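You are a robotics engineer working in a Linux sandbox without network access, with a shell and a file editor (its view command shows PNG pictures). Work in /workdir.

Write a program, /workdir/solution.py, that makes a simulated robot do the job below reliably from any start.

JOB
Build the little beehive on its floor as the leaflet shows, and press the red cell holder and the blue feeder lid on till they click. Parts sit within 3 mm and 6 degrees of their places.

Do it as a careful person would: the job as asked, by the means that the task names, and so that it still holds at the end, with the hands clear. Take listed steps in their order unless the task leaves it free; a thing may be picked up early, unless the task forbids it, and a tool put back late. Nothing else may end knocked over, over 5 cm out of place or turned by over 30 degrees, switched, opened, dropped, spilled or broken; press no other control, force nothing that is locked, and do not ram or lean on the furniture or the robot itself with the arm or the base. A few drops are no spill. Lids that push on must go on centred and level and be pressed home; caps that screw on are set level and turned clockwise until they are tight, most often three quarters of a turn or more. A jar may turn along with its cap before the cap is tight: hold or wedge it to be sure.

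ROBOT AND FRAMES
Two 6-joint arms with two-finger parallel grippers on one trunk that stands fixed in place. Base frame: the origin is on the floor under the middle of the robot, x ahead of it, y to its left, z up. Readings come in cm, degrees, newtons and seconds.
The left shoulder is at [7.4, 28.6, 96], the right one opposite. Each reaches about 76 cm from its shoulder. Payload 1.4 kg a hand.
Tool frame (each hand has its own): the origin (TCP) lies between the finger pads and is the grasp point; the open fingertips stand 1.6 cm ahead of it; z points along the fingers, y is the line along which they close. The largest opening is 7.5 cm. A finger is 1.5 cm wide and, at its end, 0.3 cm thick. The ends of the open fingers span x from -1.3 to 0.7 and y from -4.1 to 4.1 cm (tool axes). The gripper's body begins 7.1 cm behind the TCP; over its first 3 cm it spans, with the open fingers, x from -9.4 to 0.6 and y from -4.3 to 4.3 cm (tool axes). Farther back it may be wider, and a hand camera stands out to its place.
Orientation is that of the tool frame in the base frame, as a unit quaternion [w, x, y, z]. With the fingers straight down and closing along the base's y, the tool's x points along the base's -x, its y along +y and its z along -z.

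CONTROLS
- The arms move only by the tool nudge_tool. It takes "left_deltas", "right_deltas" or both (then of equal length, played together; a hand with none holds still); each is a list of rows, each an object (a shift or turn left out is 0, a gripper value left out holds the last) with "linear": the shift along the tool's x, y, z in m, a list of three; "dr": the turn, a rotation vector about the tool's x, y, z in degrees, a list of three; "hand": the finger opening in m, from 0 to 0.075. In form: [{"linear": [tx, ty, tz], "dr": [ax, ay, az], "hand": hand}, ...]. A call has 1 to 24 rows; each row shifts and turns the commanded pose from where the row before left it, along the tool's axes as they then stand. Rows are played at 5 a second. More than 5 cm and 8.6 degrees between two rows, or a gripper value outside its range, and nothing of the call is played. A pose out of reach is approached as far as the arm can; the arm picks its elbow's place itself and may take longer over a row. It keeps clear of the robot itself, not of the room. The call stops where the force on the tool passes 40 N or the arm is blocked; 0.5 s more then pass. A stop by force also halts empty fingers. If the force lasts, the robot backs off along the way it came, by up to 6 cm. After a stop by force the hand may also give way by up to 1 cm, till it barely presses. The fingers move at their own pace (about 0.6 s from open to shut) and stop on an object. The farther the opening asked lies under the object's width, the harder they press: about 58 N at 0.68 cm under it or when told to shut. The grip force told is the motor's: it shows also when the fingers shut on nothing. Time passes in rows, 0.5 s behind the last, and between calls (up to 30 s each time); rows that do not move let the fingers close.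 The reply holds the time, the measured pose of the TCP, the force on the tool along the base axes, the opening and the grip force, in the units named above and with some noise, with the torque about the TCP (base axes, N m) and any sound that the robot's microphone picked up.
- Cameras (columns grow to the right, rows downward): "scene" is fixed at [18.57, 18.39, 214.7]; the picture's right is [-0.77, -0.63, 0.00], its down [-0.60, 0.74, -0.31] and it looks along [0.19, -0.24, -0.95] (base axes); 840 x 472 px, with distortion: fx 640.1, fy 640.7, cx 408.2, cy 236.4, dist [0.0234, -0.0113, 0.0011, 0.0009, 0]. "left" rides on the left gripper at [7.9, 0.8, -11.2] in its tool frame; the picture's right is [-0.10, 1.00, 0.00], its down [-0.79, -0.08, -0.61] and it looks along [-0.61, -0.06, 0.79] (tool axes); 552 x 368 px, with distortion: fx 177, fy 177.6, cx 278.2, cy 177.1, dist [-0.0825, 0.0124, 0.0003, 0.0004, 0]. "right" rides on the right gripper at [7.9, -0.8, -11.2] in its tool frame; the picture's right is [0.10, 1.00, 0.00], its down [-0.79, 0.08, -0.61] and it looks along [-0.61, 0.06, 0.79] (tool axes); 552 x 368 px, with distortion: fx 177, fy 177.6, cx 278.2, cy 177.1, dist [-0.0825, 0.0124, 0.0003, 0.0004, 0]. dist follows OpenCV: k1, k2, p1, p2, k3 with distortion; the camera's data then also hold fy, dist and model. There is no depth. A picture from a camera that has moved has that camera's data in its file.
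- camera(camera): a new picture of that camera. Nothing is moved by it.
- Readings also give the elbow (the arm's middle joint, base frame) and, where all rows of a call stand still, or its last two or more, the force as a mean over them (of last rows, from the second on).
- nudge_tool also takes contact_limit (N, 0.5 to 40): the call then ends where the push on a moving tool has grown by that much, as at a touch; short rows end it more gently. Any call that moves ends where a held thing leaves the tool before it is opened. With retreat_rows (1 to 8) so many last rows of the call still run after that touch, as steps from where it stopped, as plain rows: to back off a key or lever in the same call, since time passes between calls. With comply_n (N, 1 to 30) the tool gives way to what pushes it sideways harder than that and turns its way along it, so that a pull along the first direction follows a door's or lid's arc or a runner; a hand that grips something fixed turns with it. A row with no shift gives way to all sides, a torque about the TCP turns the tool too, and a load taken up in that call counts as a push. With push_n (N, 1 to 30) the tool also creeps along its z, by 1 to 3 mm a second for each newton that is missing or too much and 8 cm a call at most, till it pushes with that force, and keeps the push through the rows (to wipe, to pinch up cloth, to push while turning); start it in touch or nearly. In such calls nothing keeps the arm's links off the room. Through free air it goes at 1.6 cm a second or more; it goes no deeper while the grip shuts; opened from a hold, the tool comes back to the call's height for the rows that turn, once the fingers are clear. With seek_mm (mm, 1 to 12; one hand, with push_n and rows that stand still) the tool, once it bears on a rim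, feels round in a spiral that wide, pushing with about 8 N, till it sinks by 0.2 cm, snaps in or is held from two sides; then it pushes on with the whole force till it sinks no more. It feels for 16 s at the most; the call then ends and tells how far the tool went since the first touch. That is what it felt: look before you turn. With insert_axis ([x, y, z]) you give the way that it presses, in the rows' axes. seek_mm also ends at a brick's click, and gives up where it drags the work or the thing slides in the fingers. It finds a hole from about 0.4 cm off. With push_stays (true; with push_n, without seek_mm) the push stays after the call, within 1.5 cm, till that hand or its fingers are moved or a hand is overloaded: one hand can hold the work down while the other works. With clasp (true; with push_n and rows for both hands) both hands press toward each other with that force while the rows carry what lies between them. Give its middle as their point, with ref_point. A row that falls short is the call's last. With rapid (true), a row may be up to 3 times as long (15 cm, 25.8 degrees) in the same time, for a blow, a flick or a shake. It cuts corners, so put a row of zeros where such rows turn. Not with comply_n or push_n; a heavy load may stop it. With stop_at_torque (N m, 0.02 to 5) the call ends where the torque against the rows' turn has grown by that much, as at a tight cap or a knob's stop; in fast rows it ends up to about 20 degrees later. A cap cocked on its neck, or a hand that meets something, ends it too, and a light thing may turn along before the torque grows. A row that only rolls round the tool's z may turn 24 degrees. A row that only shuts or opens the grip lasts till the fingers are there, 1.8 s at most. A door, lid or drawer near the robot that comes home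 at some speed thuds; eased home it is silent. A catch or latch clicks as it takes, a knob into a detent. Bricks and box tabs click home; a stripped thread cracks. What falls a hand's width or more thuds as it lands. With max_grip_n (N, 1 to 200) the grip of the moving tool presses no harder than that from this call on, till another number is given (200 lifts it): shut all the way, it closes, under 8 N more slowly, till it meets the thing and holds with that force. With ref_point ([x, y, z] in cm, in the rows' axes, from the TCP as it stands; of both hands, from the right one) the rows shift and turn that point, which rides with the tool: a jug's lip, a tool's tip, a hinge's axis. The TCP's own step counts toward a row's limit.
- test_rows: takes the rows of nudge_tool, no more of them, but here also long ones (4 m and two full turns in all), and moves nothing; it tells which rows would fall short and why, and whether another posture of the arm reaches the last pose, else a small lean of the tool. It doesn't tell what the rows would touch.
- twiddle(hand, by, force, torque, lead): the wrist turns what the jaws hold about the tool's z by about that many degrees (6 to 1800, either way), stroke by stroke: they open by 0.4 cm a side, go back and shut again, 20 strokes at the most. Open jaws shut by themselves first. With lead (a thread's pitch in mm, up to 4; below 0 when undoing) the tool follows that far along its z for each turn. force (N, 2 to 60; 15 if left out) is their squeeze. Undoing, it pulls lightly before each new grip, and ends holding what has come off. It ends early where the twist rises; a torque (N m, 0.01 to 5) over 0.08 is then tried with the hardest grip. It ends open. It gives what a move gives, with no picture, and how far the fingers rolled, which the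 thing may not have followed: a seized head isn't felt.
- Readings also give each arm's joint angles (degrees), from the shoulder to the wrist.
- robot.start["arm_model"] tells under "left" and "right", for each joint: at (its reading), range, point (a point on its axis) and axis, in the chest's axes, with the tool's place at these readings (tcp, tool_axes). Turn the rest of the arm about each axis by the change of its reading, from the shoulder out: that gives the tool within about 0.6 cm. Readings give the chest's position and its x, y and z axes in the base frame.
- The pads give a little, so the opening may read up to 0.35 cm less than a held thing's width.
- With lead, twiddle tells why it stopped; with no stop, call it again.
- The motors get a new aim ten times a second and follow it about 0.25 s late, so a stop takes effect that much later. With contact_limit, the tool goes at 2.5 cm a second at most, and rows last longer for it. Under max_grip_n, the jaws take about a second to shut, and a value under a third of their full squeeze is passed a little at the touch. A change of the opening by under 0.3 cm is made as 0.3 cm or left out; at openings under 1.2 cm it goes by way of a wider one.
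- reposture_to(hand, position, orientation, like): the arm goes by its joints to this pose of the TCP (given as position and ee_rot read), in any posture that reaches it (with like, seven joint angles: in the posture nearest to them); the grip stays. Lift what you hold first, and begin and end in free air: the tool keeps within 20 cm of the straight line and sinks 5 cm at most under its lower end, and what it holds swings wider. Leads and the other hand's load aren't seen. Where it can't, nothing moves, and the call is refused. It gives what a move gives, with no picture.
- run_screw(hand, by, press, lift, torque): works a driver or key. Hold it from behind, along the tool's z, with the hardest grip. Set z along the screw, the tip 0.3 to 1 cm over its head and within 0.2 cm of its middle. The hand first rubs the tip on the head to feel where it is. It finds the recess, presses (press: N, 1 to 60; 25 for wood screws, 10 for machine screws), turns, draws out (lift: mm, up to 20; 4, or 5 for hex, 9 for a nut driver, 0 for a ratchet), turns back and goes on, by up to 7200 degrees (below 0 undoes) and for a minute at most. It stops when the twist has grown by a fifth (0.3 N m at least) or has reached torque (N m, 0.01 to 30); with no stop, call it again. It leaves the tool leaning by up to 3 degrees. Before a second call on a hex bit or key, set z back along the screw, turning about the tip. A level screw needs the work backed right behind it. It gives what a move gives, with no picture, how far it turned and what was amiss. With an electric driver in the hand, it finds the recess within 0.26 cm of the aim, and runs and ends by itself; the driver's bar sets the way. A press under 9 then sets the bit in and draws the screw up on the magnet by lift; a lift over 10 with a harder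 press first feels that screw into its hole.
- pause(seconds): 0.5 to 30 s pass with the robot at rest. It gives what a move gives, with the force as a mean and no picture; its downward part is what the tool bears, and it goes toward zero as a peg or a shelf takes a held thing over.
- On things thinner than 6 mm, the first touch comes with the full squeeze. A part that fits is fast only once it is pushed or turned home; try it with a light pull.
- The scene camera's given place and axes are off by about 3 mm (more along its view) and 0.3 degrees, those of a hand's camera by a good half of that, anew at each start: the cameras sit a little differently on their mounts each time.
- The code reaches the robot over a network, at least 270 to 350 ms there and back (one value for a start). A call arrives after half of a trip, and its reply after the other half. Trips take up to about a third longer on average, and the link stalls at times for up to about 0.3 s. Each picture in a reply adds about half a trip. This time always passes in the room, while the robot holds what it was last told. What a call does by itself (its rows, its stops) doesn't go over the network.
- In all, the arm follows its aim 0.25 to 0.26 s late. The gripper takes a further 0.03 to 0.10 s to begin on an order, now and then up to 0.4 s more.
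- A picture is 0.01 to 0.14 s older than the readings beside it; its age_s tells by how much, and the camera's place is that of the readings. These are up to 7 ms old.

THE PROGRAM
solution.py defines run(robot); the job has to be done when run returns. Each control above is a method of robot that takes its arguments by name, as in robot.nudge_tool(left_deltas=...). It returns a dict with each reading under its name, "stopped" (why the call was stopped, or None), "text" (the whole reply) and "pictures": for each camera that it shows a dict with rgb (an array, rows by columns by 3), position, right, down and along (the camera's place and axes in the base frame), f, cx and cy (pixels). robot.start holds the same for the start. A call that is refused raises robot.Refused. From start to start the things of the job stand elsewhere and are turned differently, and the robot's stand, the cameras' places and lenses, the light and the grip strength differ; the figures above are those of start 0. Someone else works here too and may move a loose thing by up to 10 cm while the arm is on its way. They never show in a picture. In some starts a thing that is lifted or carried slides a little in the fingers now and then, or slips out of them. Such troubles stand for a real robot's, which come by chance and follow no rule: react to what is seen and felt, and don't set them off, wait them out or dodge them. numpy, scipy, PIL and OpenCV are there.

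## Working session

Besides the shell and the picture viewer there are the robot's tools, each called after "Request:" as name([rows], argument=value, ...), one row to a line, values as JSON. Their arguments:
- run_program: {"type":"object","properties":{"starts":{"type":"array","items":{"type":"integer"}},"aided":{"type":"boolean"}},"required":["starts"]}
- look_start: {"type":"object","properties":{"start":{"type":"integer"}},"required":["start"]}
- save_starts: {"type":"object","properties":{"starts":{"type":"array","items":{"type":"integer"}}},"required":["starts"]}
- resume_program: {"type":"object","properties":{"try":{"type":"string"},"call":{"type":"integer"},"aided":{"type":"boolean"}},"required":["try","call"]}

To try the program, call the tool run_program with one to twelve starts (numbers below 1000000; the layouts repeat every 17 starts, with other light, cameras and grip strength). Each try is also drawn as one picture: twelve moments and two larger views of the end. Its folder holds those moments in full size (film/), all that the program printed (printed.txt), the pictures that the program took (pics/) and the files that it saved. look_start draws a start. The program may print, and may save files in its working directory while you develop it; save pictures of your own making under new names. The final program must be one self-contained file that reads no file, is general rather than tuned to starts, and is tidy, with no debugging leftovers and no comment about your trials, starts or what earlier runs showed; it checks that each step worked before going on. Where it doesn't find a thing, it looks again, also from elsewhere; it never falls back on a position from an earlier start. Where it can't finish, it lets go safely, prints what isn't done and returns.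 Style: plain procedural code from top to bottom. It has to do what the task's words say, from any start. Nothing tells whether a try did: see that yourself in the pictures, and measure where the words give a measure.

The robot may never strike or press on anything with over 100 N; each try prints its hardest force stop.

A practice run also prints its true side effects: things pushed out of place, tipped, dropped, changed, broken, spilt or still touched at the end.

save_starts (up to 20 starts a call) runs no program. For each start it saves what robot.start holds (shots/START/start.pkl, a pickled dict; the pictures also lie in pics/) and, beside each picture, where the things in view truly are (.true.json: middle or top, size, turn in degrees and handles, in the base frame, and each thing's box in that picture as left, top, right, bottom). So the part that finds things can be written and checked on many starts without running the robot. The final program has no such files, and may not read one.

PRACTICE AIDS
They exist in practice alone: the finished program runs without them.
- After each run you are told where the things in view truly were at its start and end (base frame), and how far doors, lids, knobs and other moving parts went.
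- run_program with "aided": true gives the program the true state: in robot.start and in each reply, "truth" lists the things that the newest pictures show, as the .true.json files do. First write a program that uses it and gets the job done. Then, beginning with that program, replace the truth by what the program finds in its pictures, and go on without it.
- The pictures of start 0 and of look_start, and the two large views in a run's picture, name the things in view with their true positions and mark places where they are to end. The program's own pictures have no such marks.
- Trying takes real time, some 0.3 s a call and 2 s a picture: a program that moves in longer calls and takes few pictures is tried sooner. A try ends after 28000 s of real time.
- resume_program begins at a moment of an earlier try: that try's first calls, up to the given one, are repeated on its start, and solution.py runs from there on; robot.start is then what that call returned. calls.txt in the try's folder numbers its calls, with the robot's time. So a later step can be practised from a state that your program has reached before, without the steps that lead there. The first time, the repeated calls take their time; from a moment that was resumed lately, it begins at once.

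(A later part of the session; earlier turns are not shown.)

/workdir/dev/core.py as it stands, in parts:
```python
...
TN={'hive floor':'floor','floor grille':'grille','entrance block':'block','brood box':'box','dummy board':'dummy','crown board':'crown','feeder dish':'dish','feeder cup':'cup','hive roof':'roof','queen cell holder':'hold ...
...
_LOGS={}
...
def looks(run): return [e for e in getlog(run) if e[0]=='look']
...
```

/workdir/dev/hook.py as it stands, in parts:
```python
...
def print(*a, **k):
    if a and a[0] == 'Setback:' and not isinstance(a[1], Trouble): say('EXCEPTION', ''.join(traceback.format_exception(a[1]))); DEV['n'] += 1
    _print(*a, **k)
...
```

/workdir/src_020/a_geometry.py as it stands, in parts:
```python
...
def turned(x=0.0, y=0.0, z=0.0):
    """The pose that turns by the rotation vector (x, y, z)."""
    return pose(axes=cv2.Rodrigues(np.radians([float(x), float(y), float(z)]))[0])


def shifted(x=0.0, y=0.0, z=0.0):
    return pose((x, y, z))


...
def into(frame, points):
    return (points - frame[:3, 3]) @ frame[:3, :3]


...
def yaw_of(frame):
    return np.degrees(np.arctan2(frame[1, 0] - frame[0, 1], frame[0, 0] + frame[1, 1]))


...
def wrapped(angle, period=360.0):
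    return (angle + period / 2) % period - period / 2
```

View /workdir/v/s.png

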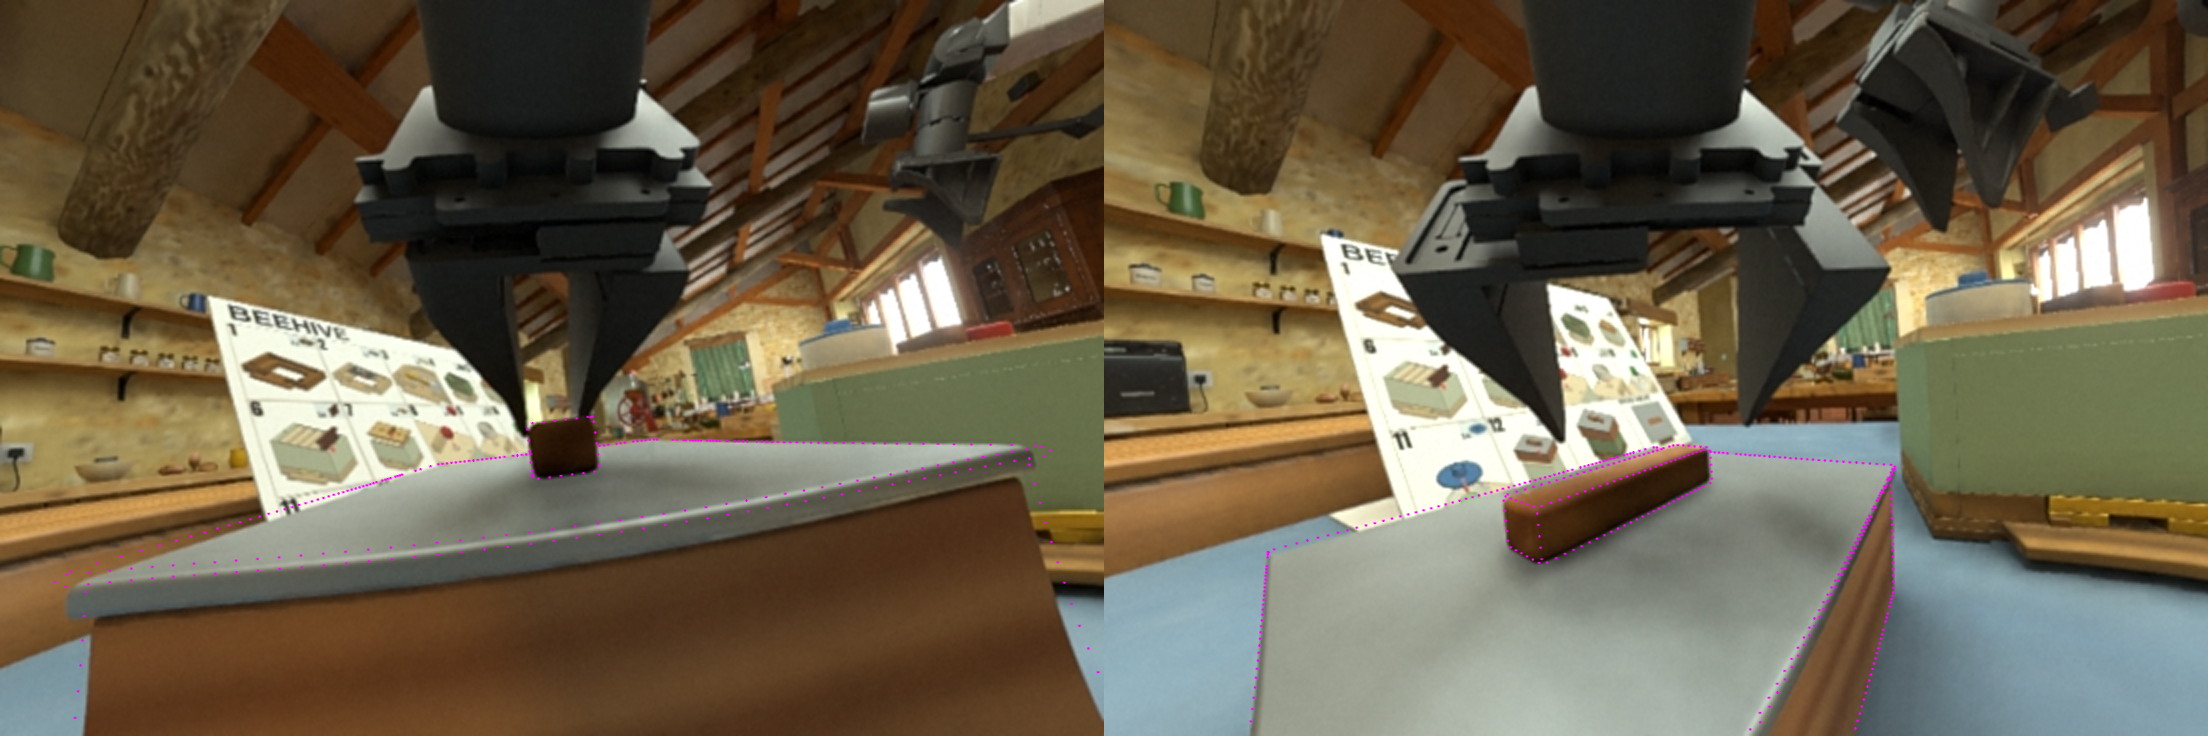

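```bash
cd /workdir/dev && export OMP_NUM_THREADS=1 OPENBLAS_NUM_THREADS=1; cat tru.py; cat > chk.py <<'E'
from core import *
import core
for run in sys.argv[1:]:
    last={};frames=[]
    for e in looks(run):
        T=e[7];fl=[t for t in T if t['name']=='hive floor']
        if fl: F=shifted(*fl[0]['centre'][:2],74)@turned(z=fl[0]['yaw'])@shifted(y=1.5)
        for t in T:
            n=TN.get(t['name'])
            c=into(F,np.array(t['centre'],float))
            if t['name']=='comb frame' and abs(c[1])<2 and abs(c[0])<8 and c[2]<9: n='f%d'%round(c[0]/3)
            if n and n not in ('floor','stand'): last[n]=(c,wrapped(t['yaw']-yaw_of(F),180 if n!='crown' else 360),t['tilt'])
    print(run,'; '.join(f"{n} {c[0]:.1f},{c[1]:.1f},{c[2]:.1f}"+(f" y{y:.0f}" if abs(y)>1.5 and n not in('holder','dish','cup','lid') else '')+(f" t{t}" if t>1 else '') for n,(c,y,t) in sorted(last.items())))
    core._LOGS.clear()
E
python chk.py $(ls ../runs | grep ^020)
```

```text
from core import *
run,name=sys.argv[1:3];a,b=map(int,sys.argv[3:5]);car=PARTS[name]['carrier']
def tr(T,n):
    t=[x for x in T if TN.get(x['name'])==n]
    return t and t[0]
for e in looks(run):
    if a<=e[1]<=b and e[8]==1:
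        t,c=tr(e[7],name),tr(e[7],car or name);WORLD.clear();WORLD.update(e[4][0])
        mid=carried(where(name),(SHAPES[name]['low']+SHAPES[name]['high'])/2)
        print(e[1],WORLD[name]['parent'],t and (t['centre'],t['foot_top_z'],t['yaw'],t['tilt']),'fit',mid,f'{yaw_of(where(name)):.0f} {tilt_of(where(name)):.1f} |',c and (c['centre'],c['yaw'],c['tilt']))
020_start18 block -0.0,-6.0,2.2; box 0.1,0.1,7.9; crown 0.2,0.1,13.2; cup -3.9,-0.1,14.0; dish -3.9,0.0,13.7; dummy 6.1,0.1,8.1; f-1 -2.9,0.1,8.1; f-2 -5.8,0.1,8.1; f0 0.2,0.2,8.1; f1 3.2,0.2,8.1; grille 0.1,-0.0,1.6; holder 4.9,0.1,13.2; lid -3.9,0.0,15.7; roof 0.2,0.0,15.3
020_start19 block -0.1,-6.1,2.2; box 0.0,-0.0,7.9; crown 0.0,-0.0,13.2; cup -4.3,0.1,14.0; dish -4.2,0.0,13.7; dummy 6.1,-0.1,8.1; f-1 -2.9,-0.2,8.1; f-2 -5.9,-0.2,8.1; f0 0.1,-0.1,8.1; f1 3.1,-0.1,8.1; grille -0.1,-0.1,1.6; holder 4.9,-0.0,13.1; lid -4.2,0.0,15.7; roof -0.1,-0.1,15.3
020_start21 block 0.0,-6.0,2.2; box -0.0,-0.0,7.9; crown 0.0,0.1,13.2; cup -4.1,0.2,14.0; dish -4.1,0.1,13.7; dummy 5.9,-0.2,8.1; f-1 -3.0,0.0,8.1; f-2 -6.0,0.0,8.1; f0 -0.1,-0.0,8.1; f1 2.9,0.0,8.1; grille 0.1,0.0,1.6; holder 4.9,-0.0,13.1; lid -4.1,0.1,15.7; roof 0.1,0.0,15.3
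020_start23 block -0.1,-6.0,2.2; box 0.0,-0.1,7.9; crown 0.1,-0.1,13.2; cup -3.9,-0.1,14.0; dish -4.0,-0.1,13.7; dummy 6.0,-0.0,8.1; f-1 -3.0,-0.0,8.1; f-2 -5.9,-0.1,8.1; f0 0.0,-0.0,8.1; f1 3.0,-0.1,8.1; grille 0.0,-0.1,1.6; holder 4.9,-0.1,13.2 t2; lid -4.0,-0.1,15.7; roof 0.1,-0.1,15.3
020_start25 block 0.1,-6.0,2.2; box 0.1,-0.0,7.9; crown 0.0,0.1,13.2; cup -4.1,0.2,14.0; dish -4.2,0.2,13.7; dummy 6.0,0.1,8.1; f-1 -2.9,0.1,8.1; f-2 -5.9,0.1,8.1; f0 0.1,0.1,8.1; f1 3.0,0.1,8.1; grille 0.1,-0.1,1.6; holder 4.8,0.1,13.1; lid -4.2,0.2,15.7; roof 0.0,0.1,15.3
020_start28 block 0.1,-6.0,2.2; box 0.0,0.0,7.9; crown 0.0,0.1,13.2; cup -4.1,0.2,14.1; dish -4.1,0.1,13.7; dummy 5.9,-0.0,8.1; f-1 -3.1,0.0,8.1; f-2 -6.0,0.0,8.1; f0 0.0,0.0,8.1; f1 2.9,0.1,8.1; grille 0.0,0.0,1.6; holder 4.8,0.1,13.1; lid -4.1,0.1,15.7; roof 0.0,0.1,15.3
020_start32 block -0.0,-5.9,2.2; box 0.0,0.0,7.9; crown -0.1,0.1,13.2; cup -4.4,0.1,14.1; dish -4.1,9.5,3.0 t89; dummy 5.9,-0.0,8.1; f-1 -3.1,-0.1,8.1; f-2 -5.9,-0.1,8.1; f0 0.1,-0.1,8.1; f1 3.1,-0.0,8.1; grille 0.0,0.1,1.6; holder 4.7,0.1,13.1; lid -3.8,11.5,3.0 t89; roof -0.1,-0.0,15.3
```

```bash
cd /workdir && cat > tr.sh <<'E'
#!/bin/bash
# tr.sh run from to [width]
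awk -F'[][ ]' -v a=$2 -v b=$3 '$2>=a && $2<=b' /workdir/runs/$1/trace.txt | grep -v "\] plan " | sed -E 's/ +/ /g; s/\[ /[/g' | cut -c1-${4:-190}
E
chmod +x tr.sh; ./tr.sh 020_start25 560 645 | grep -v creep | cut -c1-170
```

```text
[560 1146s] travel left [-21. 28. 116. 4. -17. -24.] err [0.19 -0.36 0.41 1.16 0.91 0.37]
[561 1146s] look 0.6s all 0.79 l:0.47,1.2 | crown n429 s0.98 c0.49 e0.98 d0.03,0.1
[564 1152s] look 0.3s all 0.81 l:0.15,0.3 | crown n404 s1.00 c0.50 e0.99 d0.04,0.2
[566 1157s] grip left 0 1.35 58.1
[568 1160s] look 0.4s all 0.81 l:0.04,0.1 | crown n371 s0.97 c0.46 e0.96 d0.02,0.7
[568 1160s] === pick crown None
[570 1167s] travel right [-15. -32. 110. 78. 0. 0.] err [0.5 -0.45 -0.61 0.03 0.5 0.7 ]
[573 1174s] travel left [-45. 47. 56. 53. -25. -42.] err [0.18 -0.65 0.67 -0.47 0.15 0.22]
[575 1179s] travel right [-5. 42. 78. 49. -69. -1.] err [-0.41 -1.19 1.45 -1.89 0.73 0.75]
[577 1179s] look 1.9s all 0.83 l:0.42,0.9 r:0.47,0.6 | crown n638 s0.92 c0.49 e0.92 d0.02,0.2 MISS [0.08 0.21 3.39 -0.15 0.47 1.03] | floor n99 s0.42 c0.50 e0.73 d0.13,0.
[581 1186s] look 1.2s all 0.85 l:0.15,0.3 r:0.07,0.0 | crown n603 s0.96 c0.46 e0.95 d0.02,0.0 MISS [0.1 -0.08 1.26 -0.32 -0.14 -0.23] | floor n81 s0.49 c0.49 e0.75 d0.03,
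[582 1191s] poised crown miss 0.564 h 0.39
[584 1191s] look 1.2s all 0.87 l:0.07,0.1 r:0.04,0.1 | crown n611 s0.96 c0.45 e0.95 d0.01,0.2 MISS [0.09 0.02 1.18 -0.24 0.07 -0.05] | floor n79 s0.49 c0.48 e0.82 d0.03,0
[587 1196s] look 1.2s all 0.87 l:0.09,0.1 r:0.04,0.1 | crown n618 s0.96 c0.48 e0.95 d0.01,0.1 MISS [-0.01 -0.07 0.6 -0.47 0.55 -0.09] | floor n89 s0.51 c0.51 e0.77 d0.03,
[590 1200s] look 1.1s all 0.87 l:0.03,0.0 r:0.03,0.1 | crown n622 s0.97 c0.50 e0.96 d0.00,0.1 MISS [-0.01 -0.07 0.6 -0.44 0.58 -0.11] | floor n88 s0.43 c0.51 e0.75 d0.03,
[593 1204s] look 1.1s all 0.86 l:0.04,0.2 r:0.02,0.1 | crown n624 s0.95 c0.50 e0.94 d0.00,0.1 MISS [0.12 0.06 1.54 0.2 -0.15 -0.07] | floor n93 s0.56 c0.62 e0.78 d0.01,0.
[596 1209s] look 1.1s all 0.88 l:0.03,0.1 r:0.05,0.1 | crown n618 s0.97 c0.50 e0.96 d0.01,0.1 MISS [0.05 -0.01 0.92 -0.32 0.44 0.11] | floor n81 s0.46 c0.45 e0.83 d0.02,0
[599 1213s] look 1.1s all 0.87 l:0.03,0.1 r:0.03,0.1 | crown n630 s0.97 c0.48 e0.97 d0.01,0.1 MISS [0.13 0.08 0.99 -0.29 0.39 0.12] | floor n80 s0.46 c0.53 e0.78 d0.01,0.
[602 1218s] look 1.2s all 0.88 l:0.05,0.1 r:0.05,0.1 | crown n612 s0.97 c0.49 e0.97 d0.01,0.0 MISS [-0.07 -0.09 1.14 -0.68 0.73 0.07] | floor n81 s0.47 c0.60 e0.80 d0.02,
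[604 1225s] poised crown miss 0.572 h 0.48
[606 1225s] look 1.2s all 0.87 l:0.08,0.1 r:0.04,0.1 | crown n623 s0.96 c0.48 e0.96 d0.00,0.1 MISS [0.09 0.09 1.25 -0.27 0.48 0.15] | floor n82 s0.49 c0.54 e0.79 d0.02,0.
[609 1229s] look 1.2s all 0.88 l:0.02,0.1 r:0.03,0.1 | crown n626 s0.95 c0.51 e0.95 d0.01,0.1 MISS [0. 0.04 0.68 -0.66 0.87 0.06] | floor n85 s0.46 c0.62 e0.82 d0.02,0.1 
[612 1234s] look 1.1s all 0.88 l:0.02,0.1 r:0.01,0.0 | crown n624 s0.96 c0.48 e0.95 d0.00,0.1 MISS [0. 0.04 0.67 -0.68 0.88 0.06] | floor n85 s0.46 c0.55 e0.81 d0.01,0.0 
[616 1240s] look 1.2s all 0.85 l:0.13,0.1 r:0.03,0.1 | crown n630 s0.95 c0.47 e0.94 d0.01,0.1 MISS [0.1 0.11 1.52 0.06 0.19 0.05] | floor n91 s0.56 c0.55 e0.73 d0.01,0.0 
[620 1253s] poised crown miss 0.938 h 0.57
[622 1253s] look 1.1s all 0.85 l:0.06,0.1 r:0.04,0.1 | crown n632 s0.95 c0.51 e0.95 d0.01,0.1 MISS [-0.03 0.21 1.32 0.16 0.85 0.01] | floor n86 s0.56 c0.56 e0.74 d0.01,0.
[626 1266s] poised crown miss 0.733 h 0.51
[628 1266s] look 1.1s all 0.87 l:0.06,0.1 r:0.01,0.1 | crown n630 s0.97 c0.49 e0.97 d0.00,0.1 MISS [-0.01 0.18 1.26 -0.01 0.89 -0.05] | floor n81 s0.49 c0.54 e0.80 d0.01,
[631 1270s] look 1.2s all 0.87 l:0.03,0.1 r:0.02,0.0 | crown n622 s0.97 c0.48 e0.96 d0.01,0.1 MISS [-0.03 0.12 0.71 -0.44 1.02 -0.15] | floor n83 s0.45 c0.59 e0.78 d0.01,
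[634 1274s] look 1.2s all 0.87 l:0.01,0.0 r:0.02,0.0 | crown n626 s0.96 c0.48 e0.96 d0.00,0.0 MISS [-0.01 0.13 0.72 -0.43 0.99 -0.16] | floor n84 s0.46 c0.46 e0.79 d0.00,
[638 1281s] look 1.2s all 0.87 l:0.08,0.2 r:0.03,0.0 | crown n614 s0.97 c0.48 e0.96 d0.02,0.0 MISS [0.06 -0.05 1.21 -0.68 0.47 0.2 ] | floor n82 s0.48 c0.51 e0.79 d0.01,0
[641 1285s] look 1.2s all 0.87 l:0.02,0.1 r:0.04,0.0 | crown n614 s0.97 c0.47 e0.96 d0.01,0.0 MISS [0.04 -0.02 0.83 -0.81 0.61 0.06] | floor n84 s0.46 c0.51 e0.78 d0.01,0
[644 1290s] look 1.2s all 0.87 l:0.04,0.1 r:0.02,0.1 | crown n615 s0.97 c0.45 e0.96 d0.00,0.0 MISS [0.04 0.01 0.81 -0.79 0.54 0.01] | floor n83 s0.45 c0.40 e0.79 d0.00,0.
[644 1290s] TROUBLE the crown won't go in
[645 1293s] bear 0 [0.1, 0.1, -1.4] [45.68 -5.08 89.59]
```

```bash
cd /workdir; wc src/*.py; cat mk.sh; cat src/k_job.py
```

```text
    79    278   2234 src/a_geometry.py
   115    817   5995 src/b_shapes.py
    74    510   3833 src/c_arm.py
   110    520   4368 src/d_world.py
   148   1138   8553 src/e_fit.py
   137   1223   8913 src/f_parts.py
   300   2001  16378 src/g_find.py
   444   2985  22835 src/h_plan.py
   245   1445  11381 src/i_move.py
   228   1444  11218 src/j_look.py
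   334   1603  14046 src/k_job.py
  2214  13964 109754 total
#!/bin/bash
cd /workdir; if [ "$1" = final ]; then cat src/*.py > solution.py; else cat src/*.py dev/hook.py $1 > solution.py; fi; python -c "import ast;ast.parse(open('solution.py').read())"; wc -l solution.py


# ---------------------------------------------------------------------------------------------------- picking, placing

HOVER = 4.5         # above a grasp
POISE = 0.45        # above a rim
MOST_SETBACKS = 8   # with one part


def reach_for(robot, name, goal):
    """Brings a hand to above a part, for a grasp that also suits the goal. Returns the plan."""
    for _ in range(3):
        plan = plan_grasp(name, goal)
        if not plan:
            break
        go_to(robot, plan["hand"], shifted(z=HOVER) @ where(name) @ plan["grasp"], plan["opening"])
        look(robot, [plan["hand"]], rest_spreads(name, 1))
        if lifting_strain(plan["hand"], name, where(name) @ plan["grasp"]) < BARRED:
            return plan
        lift(robot, plan["hand"], 3.5, gently=False)
    raise Trouble(f"no hand can take the {name}")


def pick(robot, name, goal):
    """Takes a part up."""
    plan = reach_for(robot, name, goal)
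    hand, grasp, sunk = plan["hand"], plan["grasp"], WORLD[name]["parent"] is not None
    glide(robot, hand, shifted(z=2.2) @ where(name) @ grasp, twist=0.7)
    look(robot, [hand], rest_spreads(name, 0.3))
    glide(robot, hand, where(name) @ grasp, twist=0.7)
    off = step_between(where(name) @ grasp, where(hand)) * (1, 0, 1, 0, 1, 0)
    set_grip(robot, hand, 0)
    if not -0.6 < ARMS[hand]["opening"] - plan["width"] < 0.4 + plan["slant"] / 25:
        set_grip(robot, hand, plan["opening"])
        raise Trouble(f"the fingers missed the {name}")
    put(name, where(hand) @ inverse(plan["square"] @ stepped(off)), hand)
    ARMS[hand]["width"] = ARMS[hand]["opening"]
    lift(robot, hand, max(3.5, sunk * (PARTS[name]["lift"] + 1.5)), gently=sunk)
    look(robot, [hand], {name: slip_spread(name, 1) + plan["slant"] / 4 * np.repeat((0.02, 1), 3)})


def nearest_turn(name, goal):
    """The goal, turned so that the part, which looks the same then, has the least turning left to do."""
    turn = yaw_of(inverse(goal) @ where(name))
    return goal @ turned(z=turn - wrapped(turn, 1e-3 if PARTS[name]["round"] else 360 / len(PARTS[name]["turns"])))


def miss_of(name, frame, goal, key=TCP):
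    """How far a part at this pose is off the goal, in the seat's axes, at each of its ends at the key's height."""
    reach = SHAPES[name]["high"] * (1, 1, 0) * (0.7 if PARTS[name]["round"] else 1)
    ends, goal = key + corners((-1, 1), (-1, 1), (0,)) * reach, nearest_turn(name, goal)
    off = (carried(frame, ends) - carried(goal, ends)) @ goal[:3, :3]
    return np.c_[np.tile(off.mean(axis=0)[:2], (4, 1)), off[:, 2]] if PARTS[name]["round"] else off


def carry_over(robot, name, goal):
    """Carries a held part to above the goal. Returns how far above."""
    hand, height, tool = holder_of(name), max(PARTS[name]["lift"], 1.5) + 2, best_placing(name, goal)[1]
    if hand_room(tool, ARMS[hand]["width"], others_than(name)) < -0.6:
        raise Trouble(f"there is no room for the hand with the {name}")
    go_to(robot, hand, shifted(z=height) @ tool)
    return height


def let_go(robot, name, carrier):
    """Opens the hand as far as there is room, and lifts it off the part."""
    hand = holder_of(name)
    put(name, where(name), carrier)
    width, others = ARMS[hand]["width"], others_than(name)
    gap = max((2.2, 1.4, 1.0, 0.6), key=lambda gap: min(hand_room(where(hand), width + gap, others), 0.35) + gap / 50)
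    set_grip(robot, hand, width + gap)
    if abs(where(hand)[2, 1]) > 0.7:        # one finger is under the part
        steer(robot, hand, where(hand) @ shifted(x=-2.5))
    lift(robot, hand, HOVER)


def set_down(robot, name, spot):
    """Takes a part to a pose on the table."""
    if spot is None:
        raise Trouble(f"there is no room for the {name}")
    if not holder_of(name):
        pick(robot, name, spot)
    hand = holder_of(name)
    carry_over(robot, name, spot)
    look(robot, [hand], {name: slip_spread(name, 1)})
    goal = tool_for(name, nearest_turn(name, spot))
    glide(robot, hand, shifted(z=0.5) @ goal, twist=1.0, within=0.5)
    sink(robot, hand, shifted(z=-0.3) @ goal, twist=1.0)
    let_go(robot, name, None)
    put(name, settled(name, nearest_turn(name, spot)))
    look(robot, [hand], rest_spreads(name, 0.6))


# ----------------------------------------------------------------------------------------------------------- building

def watch(robot, name, scale=0.4):
    """Looks with both hands' cameras at a held part and at what it is to go on."""
    look(robot, HANDS, {name: slip_spread(name, scale), **carrier_spreads(PARTS[name]["carrier"], scale)})


def key_point(name, rim):
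    return carried(WORLD[name]["pose"], rim["key"])


def twist_of(name, rim):
    return 3.0 if PARTS[name]["round"] else 28 * rim["play"].min() / SHAPES[name]["high"][:2].max()


def over_seat(name, height, offset=(0, 0)):
    """The tool's pose with the held part so far off its seat."""
    return tool_for(name, shifted(*offset, height) @ nearest_turn(name, seat_of(name)))


def shoulder_turn(name, rim, drop):
    """The change of the shoulder alone that lowers a held part by drop. No other move is as steady."""
    return -drop / point_rates(holder_of(name), key_point(name, rim))[2, 1] * SHOULDER


def height_over(name, rim):
    return where(name)[2, 3] - seat_of(name)[2, 3] - rim["height"]


def miss_at_rim(name, rim, offset):
    """How far aside a held part would pass the rim if the shoulder lowered it, as a share of its play."""
    hand = holder_of(name)
    tool = true_tool(hand, ARMS[hand]["joints"] + shoulder_turn(name, rim, height_over(name, rim)))
    off = miss_of(name, tool @ WORLD[name]["pose"], shifted(*offset) @ seat_of(name), rim["key"])
    return length(off[:, :2] / rim["play"]).max()


def is_poised(name, rim, offset, share):
    return miss_at_rim(name, rim, offset) < share and 0 < height_over(name, rim) < POISE + 0.45


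def poise(robot, name, rim, offset):
    """Brings a held part to just above a rim, where the shoulder alone will take it in."""
    hand, lead = holder_of(name), learnt_lead(holder_of(name))
    for _ in range(4):
        rates = point_rates(hand, key_point(name, rim))
        rates[:2] = seat_of(name)[:2, :2].T @ (rates[:2] - np.outer(rates[:2, 1] / rates[2, 1], rates[2]))
        rates /= np.array([*rim["play"] / 3, 0.16, 1.0, 1.0, twist_of(name, rim)])[:, None]
        wanted = joints_to_read(hand, over_seat(name, rim["height"], offset)) + shoulder_turn(name, rim, -POISE)
        change = best_change(hand, rates, wanted - ARMS[hand]["joints"], rim["roomy"])
        if change.any():
            creep(robot, hand, change, rim["roomy"], rim["roomy"])
        if has_clicked() or is_poised(name, rim, offset, 0.75):
            return
    ARMS[hand].update(lead)


def is_past(name, rim):
    """Whether a part has gone in. One that has to be pressed in need only be centred."""
    off = miss_of(name, where(name), seat_of(name), rim["key"])
    return off[:, 2].max() < rim["height"] - 0.12 or PARTS[name]["clicks"] and length(off[:, :2]).max() < 0.15


def pass_rim(robot, name, rim):
    """Lines a held part up over a rim and lowers it past; where it catches, it tries again a little aside."""
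    hand = holder_of(name)
    for attempt in range(5):
        offset = 0.06 * max(attempt - 1, 0) ** 0.7 * np.array([np.cos(2.4 * attempt), np.sin(2.4 * attempt)])
        if attempt or height_over(name, rim) > POISE + 0.6:
            above = over_seat(name, rim["height"] + POISE + 0.25)
            glide(robot, hand, above, key_point(name, rim), twist_of(name, rim), 0.35)
            watch(robot, name)
        for _ in range(3):
            if not (has_clicked() or is_poised(name, rim, offset, 0.9)):
                poise(robot, name, rim, offset)
                watch(robot, name)
        for _ in range(2):
            if not has_clicked():
                creep(robot, hand, shoulder_turn(name, rim, max(height_over(name, rim), 0) + 0.5), free=False)
                watch(robot, name)
            if has_clicked() or is_past(name, rim):
                return
    raise Trouble(f"the {name} won't go in")


def press_home(robot, hand):
    """Presses down, harder and harder, till something clicks. The jolt of that may stop the arm."""
    load, lowest = held_by(hand), where(hand)[2, 3] - 1.8
    try:
        for force in (9, 15, 20, 25, 29, 32, 35):
            if not HEARD and where(hand)[2, 3] > lowest:
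                bear_down(robot, hand, force)
    except Trouble:
        if held_by(hand) != load:
            raise


def take_for_seat(robot, name):
    """Takes a part up for its seat. Where no grasp suits both places well, it is first set down elsewhere."""
    for _ in range(3):
        cost = seating_cost(name)
        spot = None if cost < REGRASP else choose_spot(name, where("floor"))
        if spot is None or cost < min(fetching_cost(name, spot, where("floor")) + 6, BARRED / 2):
            break
        set_down(robot, name, spot)
    if not holder_of(name):
        pick(robot, name, seat_of(name))


def put_in(robot, name):
    """Takes a part to its seat in the hive, lowers it in, presses it if it is to click, and lets go."""
    part, last_rim = PARTS[name], PARTS[name]["rims"][-1]
    take_for_seat(robot, name)
    hand = holder_of(name)
    height = carry_over(robot, name, seat_of(name))
    travel(robot, other_hand(hand), plan_watch(hand, name, height), 7.5)
    watch(robot, name, 1)
    if part["lift"] > part["rims"][0]["height"] + 3:
        glide(robot, hand, over_seat(name, part["lift"] - 0.5), key_point(name, last_rim), twist_of(name, last_rim))
        watch(robot, name)
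    HEARD.clear()
    try:
        for rim in part["rims"]:
            pass_rim(robot, name, rim)
        sink(robot, hand, over_seat(name, 0), key_point(name, last_rim), twist_of(name, last_rim))
        if part["clicks"]:
            press_home(robot, hand)
    except Trouble:
        if not (has_clicked() and holder_of(name)):
            raise
    if part["clicks"]:
        bear_down(robot, hand, 0)
    let_go(robot, name, part["carrier"])


def sits_right(name):
    rim = PARTS[name]["rims"][-1]
    off = miss_of(name, where(name), seat_of(name), rim["key"])
    return length(off[:, :2]).max() < 0.35 and off[:, 2].max() < max(0.3, rim["height"] / 3)


def build_in(robot, name):
    """Brings a part to its seat and makes sure that it sits there. It is then reckoned in the hive's own turn."""
    clicks = PARTS[name]["clicks"]
    if not has_clicked():
        put_in(robot, name)
        look(robot, HANDS, rest_spreads(name, 1))
    if not (has_clicked() if clicks else sits_right(name)):
        raise Trouble(f"the {name} doesn't sit right")
    seat = seat_of(name)
    off = where(name) @ inverse(nearest_turn(name, seat)) @ seat
    put(name, seat @ stepped(step_between(seat, off) * (not clicks) * (1, 1, 0, 0, 0, 1)), PARTS[name]["carrier"])
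    BUILT.append(name)
    HEARD.clear()


def prepare_site(robot):
    """Puts the floor where both arms can work on it, after setting aside the small parts that lie there."""
    site, in_way = choose_site()
    for name in in_way:
        set_down(robot, name, choose_spot(name, site))
    if not np.allclose(site, where("floor"), atol=0.3):
        set_down(robot, "floor", site)


def back_off(robot):
    """Raises the hands clear of everything, with what they hold."""
    for hand in HANDS:
        bear_down(robot, hand, 0)
        for step in range(4):
            if not is_clear(hand):
                lift(robot, hand, 3.5, gently=step == 0)


def free_hands(robot, but=None):
    """Sets down on the table what the hands hold, but for one part."""
    for name in set(held_by("left") + held_by("right")) - {but}:
        set_down(robot, name, choose_spot(name, where("floor")))


def tidy_up(robot):
    """Stands on the table again the parts that have tipped over or come to lie on something, from the top down."""
    for name in sorted(free_parts(), key=lambda name: -where(name)[2, 3]):
        for moves in itertools.count():
            if name in UNSURE or not is_standing(name):
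                free_hands(robot)
                inspect(robot, name)
            if name not in free_parts() or is_standing(name):
                break
            if moves == 3:
                raise Trouble(f"the {name} won't stand")
            UNSURE.add(name)
            set_down(robot, name, choose_spot(name, where("floor")))
        UNSURE.discard(name)


def withdraw(robot):
    """Leaves the work with the hands empty and parked."""
    for attempt in range(4):
        try:
            if attempt or len(BUILT) < len(ORDER):
                back_off(robot)
            if attempt < 3:
                free_hands(robot)
            for hand in HANDS:
                park(robot, hand)
            return
        except (Trouble, robot.Refused) as trouble:
            print("Setback:", trouble)


def run(robot):
    wake_arms(robot)
    prepared, troubled, setbacks = False, False, 0
    while len(BUILT) < len(ORDER) and setbacks < MOST_SETBACKS:
        name = ORDER[len(BUILT)]
        try:
            if troubled:
                back_off(robot)
            if troubled or not TABLE_TINT or name not in things():
                survey(robot)
            for lost in {"floor", name} - set(things()):
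                raise Trouble(f"the {lost} can't be found")
            tidy_up(robot)
            free_hands(robot, but=name)
            if not prepared:
                prepare_site(robot)
            prepared, troubled = True, False
            build_in(robot, name)
            setbacks = 0
            for hand in HANDS:
                SHUNNED[hand].clear()
        except Exception as trouble:
            print("Setback:", trouble)
            troubled, setbacks = True, setbacks + 1
            UNSURE.update({name} & set(SMALL))
            for hand in HANDS:
                SHUNNED[hand].append((ARMS[hand]["joints"], 4))
    withdraw(robot)
    if len(BUILT) < len(ORDER):
        print("Not done:", ", ".join(ORDER[len(BUILT):]))
```

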